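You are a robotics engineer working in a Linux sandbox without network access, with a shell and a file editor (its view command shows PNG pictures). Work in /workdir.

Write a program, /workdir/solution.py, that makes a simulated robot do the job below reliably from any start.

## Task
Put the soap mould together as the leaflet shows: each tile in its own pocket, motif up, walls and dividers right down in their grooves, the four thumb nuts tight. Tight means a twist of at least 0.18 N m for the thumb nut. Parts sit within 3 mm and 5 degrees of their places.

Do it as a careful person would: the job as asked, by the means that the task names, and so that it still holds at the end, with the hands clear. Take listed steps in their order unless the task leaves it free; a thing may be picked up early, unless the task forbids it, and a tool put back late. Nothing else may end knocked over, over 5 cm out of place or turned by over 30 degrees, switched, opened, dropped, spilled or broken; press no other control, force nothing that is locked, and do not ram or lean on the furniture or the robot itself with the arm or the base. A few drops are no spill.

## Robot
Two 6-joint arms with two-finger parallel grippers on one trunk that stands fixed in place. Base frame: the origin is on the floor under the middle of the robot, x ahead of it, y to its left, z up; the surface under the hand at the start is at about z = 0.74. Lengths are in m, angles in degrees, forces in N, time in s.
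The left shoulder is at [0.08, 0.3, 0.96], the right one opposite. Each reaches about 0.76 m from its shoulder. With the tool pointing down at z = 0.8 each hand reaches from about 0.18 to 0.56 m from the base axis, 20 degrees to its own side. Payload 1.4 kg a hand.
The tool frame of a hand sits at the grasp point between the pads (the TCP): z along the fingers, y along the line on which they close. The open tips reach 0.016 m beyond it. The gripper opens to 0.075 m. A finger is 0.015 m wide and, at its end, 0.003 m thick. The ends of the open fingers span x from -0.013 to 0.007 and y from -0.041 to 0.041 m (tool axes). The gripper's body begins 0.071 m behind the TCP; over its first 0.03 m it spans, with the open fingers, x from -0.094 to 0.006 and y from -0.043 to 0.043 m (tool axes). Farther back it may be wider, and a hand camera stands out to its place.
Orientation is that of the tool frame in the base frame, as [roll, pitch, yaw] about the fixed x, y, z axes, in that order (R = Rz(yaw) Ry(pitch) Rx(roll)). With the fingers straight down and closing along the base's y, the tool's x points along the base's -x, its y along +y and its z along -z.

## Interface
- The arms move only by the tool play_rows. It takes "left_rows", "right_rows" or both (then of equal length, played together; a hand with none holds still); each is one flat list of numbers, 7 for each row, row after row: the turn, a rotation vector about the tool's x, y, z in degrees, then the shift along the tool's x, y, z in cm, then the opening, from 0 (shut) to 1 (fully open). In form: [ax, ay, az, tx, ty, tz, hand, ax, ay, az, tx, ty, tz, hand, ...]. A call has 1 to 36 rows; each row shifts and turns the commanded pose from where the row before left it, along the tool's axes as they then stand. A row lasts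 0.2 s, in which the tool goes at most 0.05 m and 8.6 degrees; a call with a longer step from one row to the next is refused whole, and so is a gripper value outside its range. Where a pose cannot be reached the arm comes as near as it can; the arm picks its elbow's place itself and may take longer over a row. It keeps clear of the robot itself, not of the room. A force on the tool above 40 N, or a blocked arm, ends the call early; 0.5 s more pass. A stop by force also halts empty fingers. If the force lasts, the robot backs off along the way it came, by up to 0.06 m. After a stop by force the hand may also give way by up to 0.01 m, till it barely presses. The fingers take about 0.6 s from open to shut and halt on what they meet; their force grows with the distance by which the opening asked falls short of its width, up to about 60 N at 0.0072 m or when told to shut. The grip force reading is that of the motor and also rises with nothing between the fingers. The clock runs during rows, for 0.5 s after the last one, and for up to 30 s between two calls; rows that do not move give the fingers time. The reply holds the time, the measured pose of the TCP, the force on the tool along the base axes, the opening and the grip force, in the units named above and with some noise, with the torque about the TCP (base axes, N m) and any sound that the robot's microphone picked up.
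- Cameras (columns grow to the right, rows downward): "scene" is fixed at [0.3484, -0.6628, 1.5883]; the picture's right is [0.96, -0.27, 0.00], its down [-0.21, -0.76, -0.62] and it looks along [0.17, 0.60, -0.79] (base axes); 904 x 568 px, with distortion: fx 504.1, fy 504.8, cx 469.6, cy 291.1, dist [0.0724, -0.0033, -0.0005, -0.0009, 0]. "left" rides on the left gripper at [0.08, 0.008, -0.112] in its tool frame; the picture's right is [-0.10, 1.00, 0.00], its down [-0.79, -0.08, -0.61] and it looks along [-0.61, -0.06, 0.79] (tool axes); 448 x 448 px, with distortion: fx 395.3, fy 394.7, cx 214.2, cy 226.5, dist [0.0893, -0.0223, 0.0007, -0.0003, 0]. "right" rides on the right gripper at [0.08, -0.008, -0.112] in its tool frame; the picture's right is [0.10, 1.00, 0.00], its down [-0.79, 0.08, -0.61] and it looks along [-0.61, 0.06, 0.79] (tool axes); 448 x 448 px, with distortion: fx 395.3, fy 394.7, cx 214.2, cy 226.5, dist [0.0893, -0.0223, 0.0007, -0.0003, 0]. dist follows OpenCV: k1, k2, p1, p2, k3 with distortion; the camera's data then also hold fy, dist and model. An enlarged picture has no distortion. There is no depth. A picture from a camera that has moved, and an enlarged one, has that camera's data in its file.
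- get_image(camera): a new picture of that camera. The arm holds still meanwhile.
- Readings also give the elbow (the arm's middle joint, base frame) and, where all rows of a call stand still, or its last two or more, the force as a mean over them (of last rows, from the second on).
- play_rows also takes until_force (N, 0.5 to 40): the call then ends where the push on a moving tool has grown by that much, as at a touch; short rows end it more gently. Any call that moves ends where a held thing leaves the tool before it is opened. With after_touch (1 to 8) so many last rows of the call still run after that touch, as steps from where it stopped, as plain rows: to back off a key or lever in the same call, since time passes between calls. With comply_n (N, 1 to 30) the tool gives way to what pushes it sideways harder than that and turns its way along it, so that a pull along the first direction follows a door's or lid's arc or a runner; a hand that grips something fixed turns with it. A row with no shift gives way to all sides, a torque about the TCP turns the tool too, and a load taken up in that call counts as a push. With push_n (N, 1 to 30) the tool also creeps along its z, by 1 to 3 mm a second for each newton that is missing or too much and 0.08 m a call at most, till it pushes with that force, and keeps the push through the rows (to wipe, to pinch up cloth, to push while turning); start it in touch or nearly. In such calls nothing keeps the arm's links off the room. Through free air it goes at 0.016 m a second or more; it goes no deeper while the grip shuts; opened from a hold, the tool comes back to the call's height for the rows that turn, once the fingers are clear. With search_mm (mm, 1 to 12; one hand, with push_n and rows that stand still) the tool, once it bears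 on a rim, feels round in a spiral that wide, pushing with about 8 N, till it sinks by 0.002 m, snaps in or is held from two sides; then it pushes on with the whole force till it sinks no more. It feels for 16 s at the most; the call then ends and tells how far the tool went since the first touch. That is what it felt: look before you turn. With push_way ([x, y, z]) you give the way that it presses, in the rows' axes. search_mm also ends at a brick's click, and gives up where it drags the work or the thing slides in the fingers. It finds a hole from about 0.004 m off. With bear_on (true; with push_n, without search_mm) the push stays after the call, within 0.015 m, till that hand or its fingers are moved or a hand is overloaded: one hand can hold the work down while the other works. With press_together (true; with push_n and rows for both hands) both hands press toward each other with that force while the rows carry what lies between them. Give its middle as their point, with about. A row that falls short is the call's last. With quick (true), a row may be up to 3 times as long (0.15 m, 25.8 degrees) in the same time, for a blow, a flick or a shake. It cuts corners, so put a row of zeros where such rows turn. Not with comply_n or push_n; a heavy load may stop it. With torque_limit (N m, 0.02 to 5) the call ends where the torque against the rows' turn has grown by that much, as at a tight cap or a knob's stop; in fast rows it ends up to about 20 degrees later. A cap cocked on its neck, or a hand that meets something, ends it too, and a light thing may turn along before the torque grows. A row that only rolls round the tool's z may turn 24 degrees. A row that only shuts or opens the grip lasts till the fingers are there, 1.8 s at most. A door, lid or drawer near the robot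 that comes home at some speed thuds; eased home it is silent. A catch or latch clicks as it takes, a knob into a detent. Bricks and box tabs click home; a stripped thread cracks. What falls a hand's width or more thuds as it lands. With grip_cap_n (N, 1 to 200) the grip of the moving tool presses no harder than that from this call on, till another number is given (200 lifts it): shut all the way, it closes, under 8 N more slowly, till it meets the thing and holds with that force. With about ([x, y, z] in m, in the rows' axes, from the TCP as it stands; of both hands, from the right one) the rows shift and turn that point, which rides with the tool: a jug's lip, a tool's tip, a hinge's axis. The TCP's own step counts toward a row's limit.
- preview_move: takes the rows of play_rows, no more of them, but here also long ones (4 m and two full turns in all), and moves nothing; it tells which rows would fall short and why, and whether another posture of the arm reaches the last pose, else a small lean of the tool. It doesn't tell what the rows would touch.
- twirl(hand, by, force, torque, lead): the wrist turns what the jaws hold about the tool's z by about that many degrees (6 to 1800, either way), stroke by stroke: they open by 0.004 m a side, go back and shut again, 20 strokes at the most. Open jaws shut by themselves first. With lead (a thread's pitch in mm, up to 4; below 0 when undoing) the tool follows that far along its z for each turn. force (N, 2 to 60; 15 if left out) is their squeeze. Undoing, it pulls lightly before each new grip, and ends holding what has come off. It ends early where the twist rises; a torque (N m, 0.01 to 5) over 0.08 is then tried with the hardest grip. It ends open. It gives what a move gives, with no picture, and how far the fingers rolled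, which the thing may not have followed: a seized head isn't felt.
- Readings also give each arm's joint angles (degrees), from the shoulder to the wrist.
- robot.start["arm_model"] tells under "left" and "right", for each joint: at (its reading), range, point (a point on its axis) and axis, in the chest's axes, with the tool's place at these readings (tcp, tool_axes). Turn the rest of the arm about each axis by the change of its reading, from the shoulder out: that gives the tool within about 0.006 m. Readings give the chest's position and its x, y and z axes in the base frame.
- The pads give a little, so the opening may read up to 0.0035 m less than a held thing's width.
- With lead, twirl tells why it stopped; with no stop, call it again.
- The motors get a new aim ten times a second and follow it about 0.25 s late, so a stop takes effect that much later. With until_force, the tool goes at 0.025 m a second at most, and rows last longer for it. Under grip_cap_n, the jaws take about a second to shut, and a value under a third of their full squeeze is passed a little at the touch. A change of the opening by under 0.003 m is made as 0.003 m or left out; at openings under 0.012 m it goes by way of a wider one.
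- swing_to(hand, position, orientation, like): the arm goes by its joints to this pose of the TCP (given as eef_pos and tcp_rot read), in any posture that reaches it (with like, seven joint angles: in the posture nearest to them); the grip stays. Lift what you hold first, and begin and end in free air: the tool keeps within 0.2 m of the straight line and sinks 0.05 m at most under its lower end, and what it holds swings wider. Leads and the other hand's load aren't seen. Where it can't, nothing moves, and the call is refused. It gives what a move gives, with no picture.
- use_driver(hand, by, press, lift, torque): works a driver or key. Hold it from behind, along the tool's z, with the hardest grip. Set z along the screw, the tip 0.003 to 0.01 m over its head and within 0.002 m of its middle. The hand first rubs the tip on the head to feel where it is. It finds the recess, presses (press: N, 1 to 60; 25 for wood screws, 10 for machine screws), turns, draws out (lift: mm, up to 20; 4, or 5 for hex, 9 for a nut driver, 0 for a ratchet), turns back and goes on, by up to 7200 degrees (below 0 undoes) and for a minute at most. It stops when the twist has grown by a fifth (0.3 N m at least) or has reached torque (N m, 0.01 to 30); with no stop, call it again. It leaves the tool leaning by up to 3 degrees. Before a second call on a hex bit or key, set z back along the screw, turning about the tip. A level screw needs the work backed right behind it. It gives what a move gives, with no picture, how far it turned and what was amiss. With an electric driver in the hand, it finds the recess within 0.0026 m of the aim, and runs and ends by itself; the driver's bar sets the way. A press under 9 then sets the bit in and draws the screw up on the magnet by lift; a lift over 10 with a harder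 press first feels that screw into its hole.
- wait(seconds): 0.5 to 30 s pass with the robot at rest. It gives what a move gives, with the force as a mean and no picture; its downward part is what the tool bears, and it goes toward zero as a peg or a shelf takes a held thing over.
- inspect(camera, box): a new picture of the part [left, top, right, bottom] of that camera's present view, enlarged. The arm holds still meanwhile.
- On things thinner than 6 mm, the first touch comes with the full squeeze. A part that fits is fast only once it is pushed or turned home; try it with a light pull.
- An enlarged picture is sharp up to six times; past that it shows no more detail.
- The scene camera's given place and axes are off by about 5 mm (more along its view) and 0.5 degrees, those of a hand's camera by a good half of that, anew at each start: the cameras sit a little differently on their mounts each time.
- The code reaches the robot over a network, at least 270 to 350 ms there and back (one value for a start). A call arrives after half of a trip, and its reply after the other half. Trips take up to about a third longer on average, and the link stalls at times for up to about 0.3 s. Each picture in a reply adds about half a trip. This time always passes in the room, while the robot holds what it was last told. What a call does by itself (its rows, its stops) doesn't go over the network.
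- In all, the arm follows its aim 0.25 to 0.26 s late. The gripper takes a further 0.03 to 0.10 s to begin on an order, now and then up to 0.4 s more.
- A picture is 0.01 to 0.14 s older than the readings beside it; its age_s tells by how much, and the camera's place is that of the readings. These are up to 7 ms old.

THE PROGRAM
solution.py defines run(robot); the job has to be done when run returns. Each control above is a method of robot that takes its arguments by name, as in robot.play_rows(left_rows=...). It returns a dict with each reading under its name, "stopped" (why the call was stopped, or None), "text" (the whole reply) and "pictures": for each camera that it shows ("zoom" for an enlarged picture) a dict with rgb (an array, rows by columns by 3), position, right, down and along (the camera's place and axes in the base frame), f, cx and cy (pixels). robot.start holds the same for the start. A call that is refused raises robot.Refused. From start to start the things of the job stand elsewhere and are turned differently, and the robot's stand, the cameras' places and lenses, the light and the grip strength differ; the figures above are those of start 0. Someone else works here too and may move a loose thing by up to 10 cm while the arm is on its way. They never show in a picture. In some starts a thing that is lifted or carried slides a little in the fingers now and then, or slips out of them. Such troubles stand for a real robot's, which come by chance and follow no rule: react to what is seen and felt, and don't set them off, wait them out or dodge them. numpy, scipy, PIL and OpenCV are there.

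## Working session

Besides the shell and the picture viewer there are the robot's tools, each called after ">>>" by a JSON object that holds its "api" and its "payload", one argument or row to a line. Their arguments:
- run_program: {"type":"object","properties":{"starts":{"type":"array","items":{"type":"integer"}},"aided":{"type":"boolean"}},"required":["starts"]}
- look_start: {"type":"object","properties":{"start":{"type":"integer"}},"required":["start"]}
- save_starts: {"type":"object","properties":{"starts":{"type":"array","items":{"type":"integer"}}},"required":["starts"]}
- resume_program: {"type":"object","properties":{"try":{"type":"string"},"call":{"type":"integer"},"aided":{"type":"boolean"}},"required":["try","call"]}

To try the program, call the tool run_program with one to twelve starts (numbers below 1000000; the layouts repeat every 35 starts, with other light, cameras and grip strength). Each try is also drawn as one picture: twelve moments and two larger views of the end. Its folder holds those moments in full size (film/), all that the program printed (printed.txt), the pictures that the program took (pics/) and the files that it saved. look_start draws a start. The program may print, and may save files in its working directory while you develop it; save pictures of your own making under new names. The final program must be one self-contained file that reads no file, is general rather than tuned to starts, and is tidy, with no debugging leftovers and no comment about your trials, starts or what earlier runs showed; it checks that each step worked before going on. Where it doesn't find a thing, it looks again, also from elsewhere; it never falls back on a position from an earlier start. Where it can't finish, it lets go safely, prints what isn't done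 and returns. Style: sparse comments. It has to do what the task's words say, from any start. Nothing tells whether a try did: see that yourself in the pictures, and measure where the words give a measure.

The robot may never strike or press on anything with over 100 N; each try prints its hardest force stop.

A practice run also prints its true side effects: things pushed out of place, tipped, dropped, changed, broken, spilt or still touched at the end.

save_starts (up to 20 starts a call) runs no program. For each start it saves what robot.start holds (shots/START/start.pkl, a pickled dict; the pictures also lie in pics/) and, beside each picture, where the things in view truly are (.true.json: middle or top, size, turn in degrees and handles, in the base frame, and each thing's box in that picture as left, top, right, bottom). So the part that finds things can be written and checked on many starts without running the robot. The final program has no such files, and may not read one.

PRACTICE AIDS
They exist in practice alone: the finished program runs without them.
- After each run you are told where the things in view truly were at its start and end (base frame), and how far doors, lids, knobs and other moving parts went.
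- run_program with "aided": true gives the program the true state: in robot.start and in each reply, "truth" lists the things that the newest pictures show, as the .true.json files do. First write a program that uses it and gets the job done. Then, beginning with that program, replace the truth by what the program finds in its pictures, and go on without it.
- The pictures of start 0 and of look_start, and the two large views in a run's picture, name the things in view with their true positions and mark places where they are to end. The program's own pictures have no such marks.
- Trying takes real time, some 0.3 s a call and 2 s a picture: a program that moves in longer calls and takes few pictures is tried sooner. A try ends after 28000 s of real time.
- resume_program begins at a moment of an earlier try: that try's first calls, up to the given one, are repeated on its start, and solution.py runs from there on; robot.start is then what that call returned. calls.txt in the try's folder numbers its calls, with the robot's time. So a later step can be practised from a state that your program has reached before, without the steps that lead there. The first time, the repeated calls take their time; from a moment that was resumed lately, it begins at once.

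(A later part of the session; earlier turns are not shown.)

```bash
cd /workdir; cat src/40_plan.py
```

```text
# ---------------------------------------------------------------- planning

def grid(*ranges, step):
    axes = [np.linspace(a, b, int(np.ceil((b - a) / step)) + 1) for a, b in ranges]
    return np.array(list(itertools.product(*axes)))


def hull_points(box, step, margin):
    points = grid(*box, step=step)
    points = points[(abs(points[:, :, None] - np.array(box)) < 1e-9).any((1, 2))]
    return np.c_[points, np.full(len(points), margin)]


def gripper_points():
    """Points on a finger and on the rest of the hand, each with the room that it needs."""
    finger = []
    for z in np.r_[15.5:0:-3, -2:-61:-5.5] * MM:
        back, front, thick = (np.interp(-z, -FINGER[:, 0], FINGER[:, i]) for i in (1, 2, 3))
        room = np.interp(z, (-0.04, 0, 0.012), (0.003, 0.001, 0.0005))
        finger += [(x, y, z, room) for x, y in grid((back, front), (0, thick), step=0.0065) if y in (0, thick) or x in (back, front)]
    body = [hull_points([(-0.095, 0.006), (-0.048, 0.048), (-0.1, -0.06)], 0.014, 0.008),
            hull_points([(0.073, 0.097), (-0.02, 0.02), (-0.133, -0.109)], 0.013, 0.008),
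            [(x, 0, -0.132, 0.012) for x in (0.0, 0.02, 0.04, 0.06)],
            [(-0.044, 0, z, 0.045) for z in (-0.12, -0.15, -0.18, -0.21)]]
    return np.array(finger), np.vstack(body)


FINGER_POINTS, BODY_POINTS = gripper_points()
OUTER_POINTS = BODY_POINTS[(abs(BODY_POINTS[:, 1]) > 0.047) | (BODY_POINTS[:, 0] > 0.09) | (BODY_POINTS[:, 3] > 0.01)].astype(np.float32)
PART_POINTS = {kind: hull_points(s.hull[0], 0.007 if kind != 'base' else 0.02, 0) for kind, s in SHAPES.items() if s.size.any()}
LIMB_POINTS = {kind: np.vstack([hull_points(box, 0.035, 0)[:, :3] for box in SHAPES[kind].boxes])
               for kind in ('upper arm', 'forearm', 'wrist', 'hand', 'finger')}


def hand_points(opening, held=None):
    finger = FINGER_POINTS + (0, opening / 2, 0, 0)
    clouds = [finger, finger * (1, -1, 1, 1), BODY_POINTS]
    if held:
        clouds.append(np.c_[apply(held.T, PART_POINTS[held.kind][:, :3]), PART_POINTS[held.kind][:, 3]])
    return np.vstack(clouds)


def box_distance(points, boxes):
    d = np.maximum(boxes[:, :, 0] - points[:, None], points[:, None] - boxes[:, :, 1])
    return (np.linalg.norm(np.maximum(d, 0), axis=2) + np.minimum(d.max(2), 0)).min(1)


def clearance(T, cloud, things, enough=0.012, table=True):
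    """The least room to spare between the points of a cloud at this pose and the things, the deck or the table."""
    points, need = apply(T, cloud[:, :3]), cloud[:, 3]
    least = min(enough, (points[:, 2] - need).min() - TABLE) if table else enough
    low, high = (points - need[:, None]).min(0), (points + need[:, None]).max(0)
    for thing in [DECK, *things]:
        W, hull = thing.world, thing.shape.hull
        middle, half = apply(W, hull[0].mean(1)), abs(W[:3, :3]) @ np.ptp(hull[0], axis=1) / 2
        if np.maximum(low - middle - half, middle - half - high).max() < least:
            local = (points - W[:3, 3]) @ W[:3, :3]
            near = box_distance(local, hull) - need < least
            if near.any():
                least = min(least, (box_distance(local[near], thing.shape.boxes) - need[near]).min())
    return least


def apart(some, others):
    """The least room between the limbs of two arms."""
    return min(box_distance(apply(inverse(b.world) @ a.world, LIMB_POINTS[a.kind]), b.shape.boxes).min() for a in some for b in others)


def in_sight(eye, points, things):
    hidden = [blocked(apply(inverse(t.world), eye), apply(inverse(t.world), points), t.shape.boxes) for t in [DECK, *things]]
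    return ~np.any(hidden, 0)


def viewpoints(arm, target, distances, slopes=(25, 85), count=3000):
    """Postures from which the hand's camera sees the target over the fingers, with the directions that it looks in."""
    azimuth, slope, roll = RNG.uniform((-np.pi, slopes[0] * DEG, -np.pi), (np.pi, slopes[1] * DEG, np.pi), (count, 3)).T
    ways = np.c_[np.cos(azimuth) * np.cos(slope), np.sin(azimuth) * np.cos(slope), -np.sin(slope)]
    level = unit(np.cross(ways, UP))
    right = level * np.cos(roll)[:, None] + np.cross(ways, level) * np.sin(roll)[:, None]
    C = np.tile(np.eye(4), (count, 1, 1))
    C[:, :3] = np.stack([right, np.cross(ways, right), ways, target - ways * RNG.uniform(*distances, (count, 1))], -1)
    poses = C @ pose(turn((-0.2, 0, 0))) @ inverse(arm.camera.T)
    postures = arm.solve(poses)
    good = (arm.ease(postures) > 4 * DEG) & (poses[:, 0, 3] > 0.22) & (poses[:, 2, 2] < -0.3)
    return postures[good], ways[good]


def overlooks(arm, targets, distances):
    """Postures for looking at any of the targets from well above everything."""
    postures = viewpoints(arm, RNG.choice(targets, 12000), distances, (40, 88), 12000)[0]
    poses = arm.truly(postures)
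    extremes = poses @ np.array([(0, 0, 0.016, 1), (0.1, 0, -0.11, 1), (-0.096, 0, -0.047, 1), (-0.044, 0, -0.2, 1)]).T
    x, y, z = np.moveaxis(extremes[:, :3], 1, 0)
    return postures[(z.min(1) > TABLE + 0.135) & (x.max(1) < 0.64) & (abs(y * arm.side - 0.21).max(1) < 0.38) & (poses[:, 0, 3] > 0.24)]


CELLS = grid((0.2, 0.9), (-0.66, 0.66), (TABLE + 0.01,) * 2, step=0.03)
CELLS = CELLS[np.hypot(CELLS[:, 0] - 0.06, abs(CELLS[:, 1]) - 0.3) < 0.85]


def coverage(cameras):
    """How well each hand camera's pose sees each cell of the table."""
    rows = []
    for C in cameras:
        x, y, z = apply(inverse(C), CELLS).T
        inside = (abs(x) < 0.5 * z) & (y > -0.52 * z) & (y < z * np.where(abs(x) < 0.2 * z, 0.3, -0.12))
        sight = C[:3, 3] - CELLS
        rows.append(np.minimum(0.4 * sight[:, 2] / (sight ** 2).sum(1), 1) * inside * in_sight(C[:3, 3], CELLS, []))
    return np.array(rows).reshape(-1, len(CELLS))


def lifted(arm, q, height, aside=0j):
    """A posture with the tool at least that high and that far aside, leaning outwards as far as the reach asks for."""
    T = arm.truly(q)
    if T[2, 3] >= height and not aside:
        return q
    T[:3, 3] += aside.real, aside.imag, max(height - T[2, 3], 0)
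    across = np.cross(unit((T[:3, 3] - arm.foot) * (1, 1, 0)), UP)
    leans = np.r_[0:60:3, -3:-30:-3] * DEG
    postures = arm.solve([about(T[:3, 3], across * lean) @ T for lean in leans])
    return postures[(np.minimum(arm.ease(postures), min(arm.ease(q), 3 * DEG)) - 0.02 * abs(leans)).argmax()]


def lookout(arm, T):
    """A pose near this one that the arm reaches, and from which the robot's deck does not hide what is under the hand."""
    spot, out = np.r_[T[0, 3] - 0.03, T[1, 3], TABLE], unit((T[:3, 3] - arm.foot) * (1, 1, 0))
    leans = [np.array([0, a, 0]) for a in range(0, 31, 5)] + [np.cross(out, UP) * a for a in (2, 4, 7, 10)]
    poses = np.array([about(T[:3, 3], lean * DEG) @ T for lean in sorted(leans, key=np.linalg.norm)])
    for pose_, ease in zip(poses, arm.ease(arm.solve(poses))):
        if ease > 0 and in_sight((pose_ @ arm.camera.T)[:3, 3], spot[None], [])[0]:
            return pose_
    return T


def route(arm, goal, things):
    """Postures that lead to the goal over everything; what is carried stays low, if need be by a detour."""
    cloud, ends = hand_points(max(arm.asked, arm.opening), arm.held), arm.truly(np.array([arm.q, goal]))
    rooms, best = [clearance(T, cloud, things) for T in ends], (np.inf, None)
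    detours = np.r_[0, np.outer((0.05, 0.1), np.exp(1j * np.pi / 4 * np.arange(8))).ravel()[:16 * bool(arm.held)]]
    for height, aside in itertools.product((0.05, 0.065, 0.08, 0.1, 0.125, 0.15, 0.18, 0.21, 0.25), detours):
        cost = least = height + 0.25 * abs(aside)
        if least < best[0]:
            up, down = (lifted(arm, q, TABLE + height) for q in (arm.q, goal))
            middle = lifted(arm, (up + down) / 2, 0, aside)
            x, y = arm.truly(middle)[:2, 3]
            if aside and (arm.ease(middle) < 0 or not 0.24 < x < 0.6 or abs(y) > 0.52):
                continue
            way = [arm.q, up, middle, down, goal]
            fine = [np.linspace(a, b, int(abs(b - a) @ (0.5, 0.5, 0.4, 0.3, 0.3, 0.2) / 0.012) + 2) for a, b in zip(way, way[1:])]
            for T in RNG.permutation(arm.truly(np.vstack(fine))):
                wanted = min(0.015, *(room + 0.25 * gap(T, end)[0] - 0.002 for room, end in zip(rooms, ends)))
                cost = max(cost, least + (20 if arm.held else 80) * (wanted - clearance(T, cloud, things, 0.015)))
                if cost > best[0]:
                    break
            else:
                best = cost, [q for q, last in zip(way[1:], way) if abs(q - last).max() > 1e-6]
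    return best[1]


# ---------------------------------------------------------------- taking parts and giving them to their places

# For each kind: the fingertips' height over its underside, their places along it, and how far the tool may lean across it.
GRIPS = {'tile': (7, (0, 8, 16), 0), 'long wall': (29, (0, 14, 45, 60), 24), 'end wall': (31, (0, 15, 30), 20),
         'long divider': (33, (0, 14, 45), 4), 'cross divider': (33, (18, 32, 45), 4), 'bar': (2, (0, 15, 30, 50), 0),
         'nut': (3.2, (0,), 0)}
# How far a part travels straight down into its place.
ENTRY = {'tile': 0.0054, 'long wall': 0.071, 'end wall': 0.05, 'long divider': 0.05, 'cross divider': 0.05, 'bar': 0.021,
         'nut': 0.0046}
HOVER = 0.03
TIPS = corners([(-0.005, 0.0065), (-0.0024, 0.0024), (0.0155, 0.0155)])


def tip_pose(yaw, tilt, point, depth=0.0):
    """The tool's pose with the fingers, that far up from their tips, over a point and their lowest corner at its height."""
    T = downward(yaw, tilt)
    T[:3, 3] = np.array(point) - np.r_[apply(T, TIPS.mean(0) - UP * depth)[:2], apply(T, TIPS)[:, 2].min()]
    return T


def nut_rest(incline):
    """A nut's pose over the origin when its axis leans by this angle."""
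    T = pose(turn((incline, 0, 0)))
    return inverse(stance(Thing('nut', T))[0]) @ T


def stance(thing):
    """The frame under the middle of a thing as it lies, and its size in that frame."""
    W, size = thing.world, thing.shape.size
    if thing.kind == 'nut':
        heights = W[2, 3] + W[2, 2] * NUT_RIMS[:, 1] + np.outer((-1, 1), NUT_RIMS[:, 0]) * np.hypot(*W[2, :2])
        return flat(*apply(W, NUT_HEAD)[:2], heights.min(), yaw_of(W)), np.r_[size[:2], np.ptp(heights)]
    up = 1 if abs(W[2, 1]) > abs(W[2, 2]) else 2
    z = W[:3, up] * np.sign(W[2, up])
    return pose(np.c_[W[:3, 0], np.cross(z, W[:3, 0]), z], apply(W, UP * size[2] / 2) - z * size[up] / 2), size[[0, 3 - up, up]]


def upright(thing):
    return thing.world[2, 2] > 0.71


@functools.lru_cache(maxsize=None)
def grasps_of(kind, height, fallen):
    """Poses of the tool in the frame under a part, and how bad each is."""
    ends = np.arange(SHAPES[kind].size[0] / 2 / MM - 5, GRIPS[kind][1][-1] + 5, -12)[:3 * (fallen and kind != 'nut')]
    places = sorted({side * place for place in (*GRIPS[kind][1], *ends) for side in (1, -1)})
    yaws, tilts = (0, 180), range(-25, 46, 5)
    if kind == 'nut':
        yaws, tilts = (range(0, 360, 30), range(-40, 46, 5)) if fallen else (range(0, 360, 20), range(-15, 36, 10))
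    options = list(itertools.product(yaws, tilts, places))
    depth, scale = 0.006 * (kind == 'nut'), 8 if kind == 'tile' else 25
    poses = [tip_pose(yaw * DEG, tilt * DEG, (place * MM, 0, height * MM), depth) for yaw, tilt, place in options]
    return np.array(poses), np.array([((tilt - 5) / 20) ** 2 + (place / scale) ** 2 for _, tilt, place in options])


def off_deck(poses, margin):
    """Whether the hand stays that far from the front of the robot's deck at these poses."""
    front, top = apply(DECK.world, DECK.shape.boxes[0, :, 1])[::2]
    good = np.ones(poses.shape[:-2], bool)
    near = poses[..., 0, 3] < front + 0.24
    x, z = np.moveaxis(poses[near][:, ::2, :3].astype(np.float32) @ OUTER_POINTS[:, :3].T + poses[near][:, ::2, 3:], 1, 0)
    good[near] = (np.maximum(x - front, z - top) - OUTER_POINTS[:, 3]).min(1, initial=1) > margin
    return good


def strain(arm, poses, rise, slack=0.0):
    """How awkward it is for the arm to be at these poses and that much above them."""
    q = arm.solve(np.array([poses, raised(poses, rise)]))
    ease = arm.ease(q).min(0)
    good = (ease > -slack) & off_deck(poses, -0.1 * slack) & off_deck(arm.forward(q[0]), -0.004 - 0.1 * slack)
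    stretch = np.maximum(STRAIGHTEST + 14 * DEG - q[..., 2].min(0), 0) / (4.5 * DEG)
    return np.where(good, (np.maximum(20 * DEG - ease, 0) / (10 * DEG)) ** 2 + stretch ** 2 + ((q[0, ..., 4] - np.pi / 2) / 0.9) ** 2, np.inf)


def whim(part, count=None):
    """Random costs that vary the ways to handle a part after several attempts."""
    return RNG.random(count) * np.clip(part.handled - 2, 0, 4)


def leaning(W, grasps, lean):
    return W @ about(UP * 0.04, (lean, 0, 0)) @ grasps


class Plan:
    def __init__(self, arm, part, attitude, grasp, lean, width, opening, goal, least, cost):
        self.arm, self.part, self.attitude, self.grasp, self.lean = arm, part, attitude, grasp, lean
        self.width, self.opening, self.goal, self.least, self.cost = width, opening, goal, least, cost

    def pick(self):
        return leaning(self.part.world, self.grasp, self.lean)


def plans(arm, part, things, goals=None, entry=0.0, at=None, offered=False):
    """Ways to take a part, where it lies or as it is offered upright, and to put it at one of the goals; the likeliest first."""
    lying = Thing(part.kind, np.eye(4) if offered else part.world if at is None else at)
    F, (_, width, height) = stance(lying)
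    tips, _, most = GRIPS[part.kind]
    if not upright(lying):
        tips, most = np.interp(height / MM, *(((15, 20), (1.2, 5)) if part.kind == 'nut' else ((5, 18, 50), (1, 6, 33)))), 0
    grasps, cost = grasps_of(part.kind, round(tips, 1), not upright(lying) or lying.world[2, 2] < 0.98)
    grasps = inverse(lying.world) @ F @ grasps
    widths = np.where((abs(grasps[:, 2, 1]) > 0.5) & (part.kind == 'nut'), part.shape.size[2], width)
    cost = np.where(abs(grasps[:, 2, 1] * grasps[:, :2, 1].T).max(0) > 0.15, np.inf, cost + whim(part, len(cost)))
    others = [t for t in things if t is not part]
    leans = np.arange(-most, most + 1, 4) * DEG if not offered else np.zeros(1)
    poses = np.array([leaning(lying.world, grasps, lean) for lean in leans])
    total = (cost + (leans[:, None] / (7 * DEG)) ** 2 + (0 if offered else strain(arm, poses, HOVER)))[None]
    if goals is not None and total.min() < np.inf:
        ends = np.array(goals)[:, None] @ grasps
        fair, further = (abs(ends[..., 2, 1]) < 0.15) & (ends[..., 2, 2] < -0.66), np.full(ends.shape[:2], np.inf)
        further[fair] = strain(arm, ends[fair], entry + 0.008)
        total = total + further[:, None]

    @functools.lru_cache(maxsize=None)
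    def take(l, g):
        options = []
        for spare in np.array([0.018, 0.011, 0.006]) if not offered else ():
            opening = min(widths[g] + spare + 0.02 * abs(leans[l]), WIDEST)
            cloud = hand_points(opening)
            if clearance(poses[l, g], hand_points(opening + 0.02), [lying], table=False) < 0.001 or clearance(poses[l, g], cloud, []) < 0:
< truncated lines 280-283 >
...k
        return (1, min(widths[g] + 0.022, WIDEST)) if offered else max(options, default=(-1, 0))

    @functools.lru_cache(maxsize=None)
    def give(k, g):
        cloud = hand_points(widths[g] + 0.003)
        return 1 if goals is None else clearance(ends[k, g], cloud, others, table=False) * (clearance(ends[k, g], cloud, []) > -0.0005)

    for k, l, g in zip(*np.unravel_index(np.argsort(total, None)[:np.isfinite(total).sum()], total.shape)):
        room, opening = take(l, g)
        if room > 0.0003 and give(k, g) > 0:
            crowding = (max(0.005 - room, 0) / 0.002) ** 2 + (max(0.003 - give(k, g), 0) / 0.0015) ** 2
            yield Plan(arm, part, lying.world[:3, :3], grasps[g], leans[l], widths[g], opening, goals and goals[k],
                       total[k, l, g], total[k, l, g] + crowding)
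        if take.cache_info().misses + give.cache_info().misses > 1200:
            return


def plan(*arguments, **options):
    """The best of those ways, or None."""
    best = None
    for way in plans(*arguments, **options):
        if best and way.least > best.cost - 0.3:
            break
        best = way if not best or way.cost < best.cost else best
    return best


def handover(giver, taker, part, things, goals, entry):
    """A way for one hand to take a part as it lies, one for the other hand to take it over, and the part's pose meanwhile."""
    gives = list(itertools.islice(plans(giver, part, things), 40))
    takes = list(itertools.islice(plans(taker, part, things, goals, entry, offered=True), 60)) if gives else []
    meetings = np.array([pose(turn(unit(RNG.normal(size=3)) * np.pi * RNG.random() ** 0.4), p) @ shift(z=-part.shape.size[2] / 2)
                         for p in RNG.uniform((0.32, -0.12, TABLE + 0.17), (0.52, 0.12, TABLE + 0.3), (2500, 3))])

    @functools.lru_cache(maxsize=None)
    def ease(way):
        return way.arm.ease(way.arm.solve([meetings @ way.grasp, meetings @ way.grasp @ shift(z=-0.05)])).min(0)

    tried = 0
    for give, take in sorted(itertools.product(gives, takes), key=lambda pair: pair[0].cost + pair[1].cost):
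        hand = hand_things(give.grasp, give.width) + hand_things(give.grasp, give.opening)
        if min(clearance(shift(z=9) @ take.grasp, hand_points(w), [Thing(t.kind, shift(z=9) @ t.T) for t in hand])
               for w in (take.width, take.opening)) < 0.003:
            continue
        both = np.minimum(ease(give), ease(take))
        for i in np.argsort(-both)[:20]:
            if both[i] > 8 * DEG and all(
                    clearance(meetings[i] @ a.grasp, hand_points(a.opening), things + b.arm.limbs(b.arm.solve(meetings[i] @ b.grasp))) > 0.01
                    for a, b in ((give, take), (take, give))):
                return give, take, meetings[i]
        tried += 1
        if tried == 15:
            break
    return None


class Slot:
    """A place in the base's frame: what goes there, and the poses that it may have."""

    def __init__(self, name, x, y, z, *yaws):
        self.name, self.kind = name, 'tile' if name in POCKETS else name
        self.poses = [flat(x * MM, y * MM, z * MM, yaw * DEG) for yaw in yaws]
        self.part, self.tight = None, False

    @property
    def done(self):
        return self.part is not None and (self.tight or self.kind != 'nut')


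NUT_SEAT, PITCH = (PLATE + 60) * MM, MM / (2 * np.pi)


def leaflet():
    return [
        [Slot(colour, x, y, PLATE - POCKET_DEPTH, 90, -90) for colour, (x, y) in sorted(POCKETS.items(), key=lambda p: abs(p[1][0]))],
        [Slot('long wall', 0, y, PLATE, 180 * (y > 0)) for y in (83.5, -83.5)],
        [Slot('end wall', x, 0, PLATE, np.sign(x) * 90) for x in (89, -89)],
        [Slot('long divider', 0, 0, PLATE, 0, 180)],
        [Slot('cross divider', x, 0, PLATE, 90, -90) for x in (28.5, -28.5)],
        [Slot('bar', x, 0, PLATE + 50, 90, -90) for x in (104, -104)],
        [Slot('nut', x, y, STUD_TOP - ENTRY['nut'] / MM, *range(0, 360, 20)) for x, y in STUDS],
    ]


def nut_pose(nut, yaw, tilt):
    return tip_pose(yaw, tilt, nut.world[:3, 3] + UP * GRIPS['nut'][0] * MM, 0.006)


def strokes(arms, nut):
    """The arm and tilt that turn a nut farthest in one stroke; the headings at which strokes begin and end, and the hand comes down."""
    options = []
    for arm, tilt in itertools.product(arms, np.array([0, 8, 15, 22, 30, 36]) * DEG):
        yaws = np.angle(planar(nut.world)[0] - complex(*arm.foot[:2])) + np.arange(150, -150, -3) * DEG
        poses = np.array([nut_pose(nut, yaw, tilt) for yaw in yaws])
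        q = arm.solve([poses, raised(poses, HOVER)])
        on, over = arm.ease(q)
        good = (on > 4 * DEG) & (q[0, :, 2] > STRAIGHTEST + 8 * DEG) & off_deck(poses, 0.003)
        for fine, run in itertools.groupby(range(len(yaws)), good.__getitem__):
            run = list(run)
            entry = max(run[:len(run) // 2 + 1], key=lambda i: min(over[i], 5 * DEG))
            if fine and len(run) > 10 and over[entry] > -2 * DEG:
                worth = 3 * DEG * len(run) - 1.5 * tilt + 0.3 * whim(nut)
                options.append((worth, arm, tilt, yaws[run[0]], yaws[run[-1]], yaws[entry]))
    if not options:
        raise Trouble('no hand can turn a nut there')
    return max(options, key=lambda option: option[0])[1:]


# ---------------------------------------------------------------- moving things about on the table (places are complex numbers)

def planar(T):
    return complex(T[0, 3], T[1, 3]), yaw_of(T)


def footprint(thing):
    F, size = stance(thing)
    return apply(F, grid((-size[0] / 2, size[0] / 2), (-size[1] / 2, size[1] / 2), (0, 0), step=0.012))[:, :2] @ (1, 1j)


def gaps(size, spots, yaws, things):
    """The gaps between each thing and a rectangle at each of these places."""
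    rows = np.zeros((len(things), len(spots)))
    for row, thing in zip(rows, things):
        local = (footprint(thing) - spots[:, None]) * np.exp(-1j * (yaws + 0 * spots.real))[:, None]
        row[:] = np.hypot(np.maximum(abs(local.real) - size[0] / 2, 0), np.maximum(abs(local.imag) - size[1] / 2, 0)).min(1)
    return rows


def border(things):
    """The outline, anticlockwise, of the part of the table that is known to be there because things lie on it."""
    points = np.concatenate([footprint(t) for t in things])
    return cv2.convexHull(np.c_[points.real, points.imag].astype(np.float32))[:, 0] @ (1, 1j)


def overhang(outline, size, spots, yaws):
    ends = spots[:, None] + np.exp(1j * (yaws + 0 * spots.real))[:, None] * (np.array(rectangle(*size[:2])) @ (1, 1j))
    sides = np.roll(outline, -1) - outline
    return -((ends[..., None] - outline) * np.conj(sides) / abs(sides)).imag.min((1, 2))


def awkwardness(arms, kind, spots, yaws, limit=0.48):
    """How hard it is to reach a part at these places: the tool can lean out along the part, but not across it."""
    out = np.array([spots - complex(*arm.foot[:2]) for arm in arms])
    gain = 0.035 if kind == 'nut' else 0.14 * abs(np.cos(np.angle(out) - yaws)) ** 1.3
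    return (np.maximum((abs(out) - gain).min(0) - limit, 0) / 0.012) ** 2


def trouble_of_moving(things):
    return np.array([1e4 if t.parent else {'nut': 2, 'tile': 3, 'bar': 8, 'end wall': 15, 'long wall': 15}.get(t.kind, 1e4) for t in things])


def base_target(base, needs, things, outline):
    """A place for the base at which the arms reach all the open slots, and the things that are in the way there."""
    here, yaw = planar(base.world)
    spots = np.r_[here, RNG.uniform((0.38, -0.09), (0.56, 0.09), (2500, 2)) @ (1, 1j)]
    yaws = yaw + np.r_[0, RNG.uniform(-1, 1, 2500)]
    cost = 4 * (spots != here) + abs(spots - here) / 0.1 + abs(yaws - yaw) / 0.5
    cost += (np.maximum(overhang(outline, base.shape.size, spots, yaws) - 0.012, 0) / 0.003) ** 2
    cost += (np.maximum(0.42 - spots.real, 0) / 0.015) ** 2
    for slot, detours in needs:
        offset, angle = planar(slot.poses[0])
        hard = {arm: awkwardness([arm], slot.kind, spots + offset * np.exp(1j * yaws), yaws + angle) for arm in detours}
        cost += np.min([hard[arm] + 5 * np.maximum(hard[arm] - 7, 0) + detours[arm] for arm in detours], 0)
    best = np.r_[0, np.argsort(cost)[:1000]]
    spots, yaws, cost = spots[best], yaws[best], cost[best]
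    room = np.array([gaps(base.shape.size, here + s * (spots - here), yaw + s * (yaws - yaw), things) for s in np.linspace(0, 1, 9)])
    blocking = (room.min(0) < np.minimum(0.01, room[0] - 0.003)) | (room[-1] < np.minimum(0.014, room[0] - 0.003))
    i = (cost + trouble_of_moving(things) @ blocking).argmin()
    return flat(spots[i].real, spots[i].imag, TABLE, yaws[i]), [t for t, b in zip(things, blocking[:, i]) if b]


def base_drag(arms, base, target, studs, things):
    """For each hand a stud to pinch and the tool's pose there, such that together they can take the base to the target."""
    path = np.array([between(base.world, target, s) for s in np.linspace(0, 1, 5)])
    attitudes = list(itertools.product(np.arange(-60, 61, 15) * DEG, np.arange(0, 46, 7.5) * DEG))
    options = {arm: [] for arm in arms}
    for arm, stud in itertools.product(arms, studs):
        poses = np.array([[tip_pose(yaw, tilt, apply(B, stud), 0.007) for yaw, tilt in attitudes] for B in path])
        cost = strain(arm, poses, HOVER).max(0) + [(tilt / 0.4) ** 2 + (yaw + 0.15 * arm.side) ** 2 for yaw, tilt in attitudes]
        for i in np.argsort(cost)[:20]:
            if cost[i] < np.inf and all(clearance(T, hand_points(0.026), things + [Thing('base', B)]) > 0.002 for T, B in zip(poses[:, i], path)):
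                stages = [*poses[::-2, i], *raised(poses[::4, i], 0.04)]
                options[arm].append((cost[i], stud, poses[0, i], [arm.limbs(arm.solve(T))[1:] + hand_things(T, 0.026) for T in stages]))
    for pair in sorted(itertools.product(*options.values()), key=lambda pair: pair[0][0] + pair[1][0]):
        (_, one, _, left), (_, other, _, right) = pair
        if one is not other and all(apart(a, b) > 0.018 and apart(b, a) > 0.018 for a, b in zip(left, right)):
            return {arm: option[1:3] for arm, option in zip(arms, pair)}
    return None


def free_places(part, things, outline, cost_of):
    """Poses on the table for a part as it lies, with room round them; the cheapest first."""
    F, size = stance(part)
    spots, yaws = RNG.uniform((0.25, -0.58), (0.58, 0.58), (3000, 2)) @ (1, 1j), RNG.uniform(-np.pi, np.pi, 3000)
    cost = cost_of(spots, yaws) + abs(spots - planar(F)[0]) / 0.15 + (np.maximum(0.34 - spots.real, 0) / 0.03) ** 2
    cost += 0.4 * wrap(yaws - yaw_of(F)) ** 2
    cost += (np.maximum(overhang(outline, size, spots, yaws) - 0.005, 0) / 0.004) ** 2
    others = [t for t in things if t is not part]
    wanted = np.array([0.06 if t.kind == 'base' else 0.04 if stance(t)[1][2] > 0.03 else 0.025 for t in others])[:, None]
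    room = gaps(size, spots, yaws, others)
    cost += np.where(room.min(0) > 0.012, ((np.maximum(1 - room / wanted, 0) / 0.2) ** 2).max(0), np.inf)
    return [flat(spots[i].real, spots[i].imag, TABLE, yaws[i]) @ inverse(F) @ part.world for i in np.argsort(cost)[:40] if cost[i] < 50]


def touching(arm, points, count=5000):
    """Poses in which the shut fingertips' lowest corner is at one of the points."""
    spots = RNG.choice(points, count)
    azimuth, tilt, roll = RNG.uniform((-0.7, 0, -2), (0.7, 0.95, 2), (count, 3)).T
    azimuth += np.arctan2(*(spots - arm.foot).T[1::-1])
    poses = np.array([downward(a, t) @ flat(0, 0, 0, r) for a, t, r in zip(azimuth, tilt, roll)])
    tips = poses[:, :3, :3] @ TIPS.T
    poses[:, :3, 3] = spots - tips[np.arange(count), :, tips[:, 2].argmin(1)]
    return poses, tilt


def slide_plan(arm, thing, riders, hook, things, outline, cost_of):
    """A touch with shut fingers, on top or hooked behind a divider; a move that lowers the cost; and what is in its way."""
    F, size = stance(thing)
    here, yaw = planar(F)
    others = [t for t in things if t is not thing and t not in riders]
    moves = RNG.uniform(0.02, 0.24, 3000) * np.exp(2j * np.pi * RNG.random(3000))
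    turns = np.r_[np.zeros(1501), RNG.uniform(-0.9, 0.9, 1500) * (not riders)]
    if hook:
        back = F[:3, 1] * np.sign(F[:3, 1] @ (F[:3, 3] - arm.foot))
        first = min((t.world[:3, 3] - F[:3, 3]) @ back for t in riders)
        if first > 0.02:
            return None
        points = [F[:3, 3] + back * (first + d) + UP * 0.041 + F[:3, 0] * 0.006 * s for d in (0.016, 0.02, 0.024) for s in (-1, 0, 1)]
        moves = abs(moves) * complex(*-back[:2]) * np.exp(0.1j * np.angle(moves))
    else:
        a, b = size[:2] / 2 - np.minimum(size[:2] / 2, (0.022, 0.01))
        points = apply(F, grid((-a, a), (-b, b), (size[2],) * 2, step=0.007))
    moves = np.r_[0, moves]
    room = np.min([[gaps(stance(t)[1], planar(stance(t)[0])[0] + s * moves, yaw + s * turns, others) for s in np.linspace(0, 1, 9)]
                   for t in [thing] + riders], 0)
    blocking = room.min(0) < np.minimum(0.012, room[0] - 0.002)
    crowding = np.where(blocking, 0, np.maximum(0.03 - room[-1], 0) / 0.01).max(0) ** 2
    cost = cost_of(moves, turns) + abs(moves) / 0.15 + 2 * (turns != 0) + abs(turns) + crowding + trouble_of_moving(others) @ blocking
    beyond = overhang(outline, size, here + moves, yaw + turns)
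    cost[beyond > max(beyond[0], 0) + 0.02] = np.inf
    poses, tilt = touching(arm, points)
    start = strain(arm, poses, 0.02)
    effort = (tilt / 0.35) ** 2 + (abs(poses[:, :2, 3] @ (1, 1j) - here) / 0.06) ** 2
    good = np.argsort(start + effort)[:min(np.isfinite(start).sum(), 900)]
    poses, start, effort, cloud = poses[good], start[good], effort[good], hand_points(0)
    free = functools.lru_cache(None)(lambda i: clearance(raised(poses[i], 0.003), cloud, things) > (0.003 if hook else 0.001))
    better = [k for k in np.argsort(cost) if cost[k] < 0.8 * cost[0] - 0.5]
    for k in [better[int(rank) - 1] for rank in np.unique(np.geomspace(1, len(better), 30).round())] if better and len(good) else ():
        stages = [shift(s * moves[k].real, s * moves[k].imag) @ about(F[:3, 3], UP * s * turns[k]) for s in (0.25, 0.5, 0.75, 1)]
        staying = [t for t, b in zip(others, blocking[:, k]) if not b]
        if any(overlap(Thing(thing.kind, shift(*0.008 * n * unit(np.r_[moves[k].real, moves[k].imag, 0.4 * abs(moves[k])])) @ thing.world), t, 0)
               for t in staying if not grounded(thing) for n in range(1, 6)):
            continue
        ways = np.array([stage @ poses for stage in stages])
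        total = np.maximum(strain(arm, ways[1::2], 0.02).max(0), start) + effort
        for i in itertools.islice(filter(free, np.argsort(total)[:np.isfinite(total).sum()]), 12):
            if all(clearance(T, cloud, staying, table=False) > 0.004 for T in ways[:, i]):
                return inverse(thing.world) @ poses[i], stages[-1], [t for t in others if t not in staying]
    return None
```

```bash
cd /workdir; cat src/80_job.py
```

```text
# ---------------------------------------------------------------- the job

EASY, AWKWARD = 5, 14


class Job(Hands):
    def goals(self, slot):
        return [self.base.world @ where for where in slot.poses]

    def nearest_first(self, thing):
        return sorted(self.rig.arms, key=lambda arm: np.linalg.norm(thing.world[:3, 3] - arm.foot))

    def anywhere(self, arms, part):
        return lambda spots, yaws: awkwardness(arms, part.kind, spots, yaws, 0.46)

    def relocate(self, part, cost_of, ghosts=(), suits=lambda goal: True):
        """Moves a part to a free place on the table, if there is a way."""
        goals = free_places(part, self.things + list(ghosts), self.outline, cost_of)
        for batch in (goals[:4], goals[4:12], goals[12:]):
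            batch = list(filter(suits, batch))
            for arm in self.nearest_first(part) if batch else ():
                way = plan(arm, part, self.things, batch, 0.012)
                if way and way.cost < 2 * AWKWARD:
                    self.pick(way)
                    self.put_down(arm, way.goal)
                    return True
        return False

    def clear_away(self, parts, ghosts):
        """Moves parts out of the way of these shapes, and if possible also out of the rack's way."""
        lane = complex(*self.rack.world[:2, 3]) - np.linspace(0.05, 0.2, 4)[:, None]
        for part in parts:
            reach = self.anywhere(self.nearest_first(part)[:1], part)
            if not self.relocate(part, lambda spots, yaws: reach(spots, yaws) + 3 * (abs(spots - lane).min(0) < 0.11), ghosts):
                return False
        return True

    def shove(self, thing, cost_of):
        """Slides a thing to a place where it costs less, if there is a way."""
        riders = self.riders(thing)
        for hook, arm in itertools.product([True, False][not riders:], self.nearest_first(thing)):
            way = slide_plan(arm, thing, riders, hook, self.things, self.outline, functools.partial(cost_of, arm))
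            if way:
                touch, move, blockers = way
                ghosts = [Thing(t.kind, between(t.world, move @ t.world, s)) for t in [thing] + riders for s in (0.33, 0.67, 1)]
                if self.clear_away(blockers, ghosts):
                    self.slide(arm, thing, touch, move, hook)
                    return True
        return False

    def draw_near(self, part):
        """Slides a part that is hard to take, or the rack that it stands in, to a better place, if there is a way."""
        wanted = self.riders(self.rack) if part.parent else [part]
        limit = EASY if part.parent or grounded(part) and stance(part)[1][2] < 0.02 else 3 * AWKWARD
        if all(any((way := plan(arm, t, self.things)) and way.cost < limit for arm in self.nearest_first(t)) for t in wanted):
            return False
        return self.shove(part.chain()[-1], lambda arm, moves, turns: sum(
            awkwardness([arm], t.kind, planar(t.world)[0] + moves, yaw_of(t.world) + turns, 0.47) for t in wanted))

    def stand_up(self, nut):
        """Sets a nut down more upright than it lies, or at least in the open, if there is a way."""
        now = np.arccos(np.clip(nut.world[2, 2], -1, 1)) / DEG
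        places = free_places(Thing('nut', stance(nut)[0]), self.around(nut), self.outline, self.anywhere(self.rig.arms, nut))[::3]
        for incline in [a for a in (0, 10, 20, 90, 100, 110) if a < now - 25] + [now]:
            goals = [T @ nut_rest(incline * DEG) @ flat(0, 0, 0, spin * DEG) for T in places for spin in range(0, 180, 30 if now > 150 else 180)]
            for arm in self.nearest_first(nut):
                way = goals and plan(arm, nut, self.things, goals, 0.012)
                if way and way.cost < 2 * AWKWARD:
                    self.pick(way)
                    self.put_down(arm, way.goal)
                    return True
        return False

    def return_rack(self):
        for _ in range(4 if self.rack_home is not None and self.rack in self.things else 0):
            off, askew = planar(self.rack.T)[0] - planar(self.rack_home)[0], wrap(yaw_of(self.rack.T) - yaw_of(self.rack_home), np.pi)
            cost_of = lambda arm, moves, turns: (abs(off + moves) / 0.005) ** 2 + ((askew + turns) / (3 * DEG)) ** 2
            if cost_of(None, 0, 0) < 25 or not self.shove(self.rack, cost_of):
                return

    def arrange(self):
        """Takes the base to where the arms reach all that is left to do, and moves the nuts that the mould would shut in."""
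        for _ in range(4):
            needs = []
            for slot in [s for s in self.slots if not s.done]:
                sides = {self.nearest_first(t)[0] for t in self.loose() if t.name == slot.name and slot.kind != 'nut'}
                needs.append((slot, {arm: 12 * bool(sides and arm not in sides) for arm in self.rig.arms}))
            target, blockers = base_target(self.base, needs, self.around(self.base, *self.riders(self.base)), self.outline)
            mould = [Thing('base', target)] + [Thing(slot.kind, target @ slot.poses[0]) for slot in self.slots]
            for nut in [t for t in self.loose() if t.kind == 'nut' and t not in blockers]:
                ways = (plan(arm, nut, mould + [t for t in self.loose() if t.kind == 'nut']) for arm in self.nearest_first(nut))
                blockers += [nut] * (not any(way and way.cost < EASY for way in ways))
            if self.clear_away(blockers, [Thing('base', between(self.base.world, target, share)) for share in (0.33, 0.67, 1)]):
                if gap(target, self.base.world)[0] < 1e-6:
                    return
                self.drag_base(target)

    def deliver(self, arm, slots):
        """Puts the part in this hand into one of the slots, or else down on the table."""
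        def easiest(goals):
            poses = np.array(goals).reshape(-1, 4, 4) @ inverse(part.T)
            cost = strain(arm, poses, ENTRY[part.kind] + 0.008, 4 * DEG) + 0.3 * abs(arm.solve(poses) - arm.q).max(1) ** 2
            cost += [max(0.002 - clearance(T, hand_points(arm.width + 0.004), self.around(part), table=False), 0) / 0.0005 for T in poses]
            return (cost + 0.05 * np.arange(len(poses))).argmin() if np.isfinite(cost).any() else None

        part = arm.held
        arm.tries += 1
        options = [(slot, where) for slot in slots if slot.name == part.name for where in slot.poses]
        if options and arm.tries <= 3 and arm.pivoted() < 25 * DEG:
            i = easiest([self.base.world @ where for _, where in options])
            if i is not None:
                return self.place(arm, *options[i])
        for blindly in (False, True)[arm.tries > 5:]:
            part.T = inverse(arm.way.grasp) if blindly else part.T
            lying = Thing(part.kind, pose(arm.way.attitude, part.world[:3, 3]))
            goals = free_places(lying, self.around(part), self.outline, self.anywhere([arm], part))
            i = easiest(goals)
            if i is not None:
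                return self.put_down(arm, goals[i], blindly)
        raise Trouble(f'there is no place for the {part.name}')

    def bring(self, part, slot):
        """Makes a part ready for a slot that it cannot be taken straight to; tells whether there was a way."""
        entry, goals = ENTRY[slot.kind], self.goals(slot)
        if self.draw_near(part):
            return True
        if part.kind == 'nut' and not upright(part):
            return self.stand_up(part)
        ways = [way for way in (plan(arm, part, self.things) for arm in self.rig.arms) if way]
        if upright(part) and 'divider' not in part.kind:
            for arm in self.rig.arms if ways else ():
                suits = lambda goal: (way := plan(arm, part, self.things, goals, entry, at=goal)) and way.cost < AWKWARD - 3
                if plan(arm, part, self.things, goals, entry, offered=True) and self.relocate(part, self.anywhere([arm], part), suits=suits):
                    return True
            return False
        for to_table in (False, True):
            for giver in [way.arm for way in ways]:
                taker = self.rig.other(giver)
                if to_table:
                    standing = Thing(part.kind, shift(0.4, 0, TABLE))
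                    goals = free_places(standing, self.around(part), self.outline, self.anywhere([taker], part))[:6]
                way = goals and handover(giver, taker, part, self.things, goals, entry)
                if way:
                    self.hand_over(*way)
                    return True
        return False

    def fill(self, slots):
        """Takes up a part for one of these slots, or does what is needed before that."""
        pairs = [(slot, part) for slot in slots for part in self.loose() if part.name == slot.name]
        for part in [t for t in self.loose() if t.fallen]:
            self.scrutinise(part)
        strays = [t for t in self.loose() if t.parent is None and not grounded(t)]
        if strays:
            top = max(strays, key=lambda t: stance(t)[0][2, 3])
            if all(part is not top for _, part in pairs):
                if self.relocate(top, self.anywhere(self.nearest_first(top)[:1], top)) or self.draw_near(top):
                    return
            pairs = [(slot, part) for slot, part in pairs if part is top] or pairs
        if not pairs:
            self.search()
            if any(t.name == slot.name for t in self.loose() for slot in slots):
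                return
            raise Trouble(f'the {slots[0].name} is nowhere to be seen')
        best = None
        for rank in (0, 1):
            for slot, part in pairs:
                if upright(part) and not (best and best.cost < EASY):
                    way = plan(self.nearest_first(part)[rank], part, self.things, self.goals(slot), ENTRY[slot.kind])
                    best = way if way and (not best or way.cost < best.cost) else best
        if not best or best.cost > AWKWARD:
            pairs.sort(key=lambda pair: np.linalg.norm(pair[1].world[:3, 3] - self.nearest_first(pair[1])[0].foot))
            if any(self.bring(part, slot) for slot, part in pairs):
                return
            if not best:
                self.arranged = None
                raise Trouble(f'no hand can bring the {pairs[0][1].name} to its place')
        elif (best.cost > EASY or best.part.parent) and self.draw_near(best.part):
            return
        self.pick(best)

    def adopt(self):
        """Counts parts that turn out to lie in their places."""
        for slot, part in itertools.product(self.due(), self.loose()):
            for where in slot.poses:
                if not slot.part and part.parent is None and part.name == slot.name and self.seated(part, where):
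                    self.fix(part, slot, where)

    def advance(self):
        """Does the next thing that is due, and tells whether there was any."""
        self.adopt()
        due, holding = self.due(), [arm for arm in self.rig.arms if arm.held]
        if not due:
            return False
        if self.base not in self.things:
            self.search()
            if self.base not in self.things:
                raise Trouble('the base is nowhere to be seen')
        elif holding:
            self.deliver(holding[0], [slot for slot in due if not slot.part])
        elif self.arranged is None or gap(self.arranged, self.base.world)[0] > 0.03:
            self.arrange()
            self.arranged = self.base.world
        elif any(slot.part for slot in due):
            self.tighten(next(slot for slot in due if slot.part))
        else:
            if all(t.parent is self.base for t in self.parts if 'divider' in t.kind):
                self.return_rack()
            self.fill(due)
        return True

    def recover(self, looking=True):
        """Gets the hands clear after a trouble, and looks at what has changed."""
        rig = self.rig
        for arm in rig.arms:
            part = arm.held
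            if part and (arm.opening < 0.6 * arm.width or part.parent is not arm.tool):
                arm.held = None
                if part.parent is arm.tool:
                    self.lose(part)
            if not arm.held and arm.asked == 0 and arm.opening > 0.002:
                rig.grip({arm: arm.opening + 0.008})
            if not arm.held and arm.tool.T[2, 3] < TABLE + 0.15 and self.alarm is None:
                self.alarm = arm.tool.T[:3, 3]
        if apart(rig.left.body(), rig.right.body()) < 0.03:
            self.withdraw([arm for arm in rig.arms if not arm.held])
        for arm in sorted(rig.arms, key=lambda arm: bool(arm.held)):
            if arm.tool.T[2, 3] < TABLE + 0.15:
                self.rise(arm, HOVER + (ENTRY[arm.held.kind] if arm.held else 0))
            if rig.other(arm).held and not arm.held:
                self.park(arm)
        if looking and self.outline is None:
            self.prepare()
        elif looking and self.alarm is not None:
            self.search()

    def finish(self, troubled):
        """Puts down what is still held, and takes the hands away."""
        for _ in range(8):
            try:
                if troubled:
                    self.recover(looking=False)
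                for arm in sorted(self.rig.arms, key=lambda arm: not arm.held):
                    if arm.held:
                        self.deliver(arm, [])
                    self.park(arm)
                return
            except (Trouble, self.rig.robot.Refused) as trouble:
                print('Trouble:', trouble)
                troubled = True

    def work(self):
        troubled, troubles = True, []
        for _ in range(300):
            try:
                if troubled:
                    self.recover()
                    troubled = False
                if not self.advance():
                    break
            except (Trouble, self.rig.robot.Refused) as trouble:
                print('Trouble:', trouble)
                progress = sum(slot.done for slot in self.slots)
                troubled, troubles = True, [past for past in troubles if past[0] == progress] + [(progress, str(trouble))]
                if len(troubles) > 20 or troubles.count(troubles[-1]) > (3 if 'nowhere' in str(trouble) else 7):
                    break
        self.finish(troubled)
        left = [slot.name + ' is not ' + ('tight' if slot.part else 'in its place') for slot in self.slots if not slot.done]
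        print('Not done: ' + '; '.join(left) if left else 'The mould is put together.')


def run(robot):
    Job(robot).work()
```

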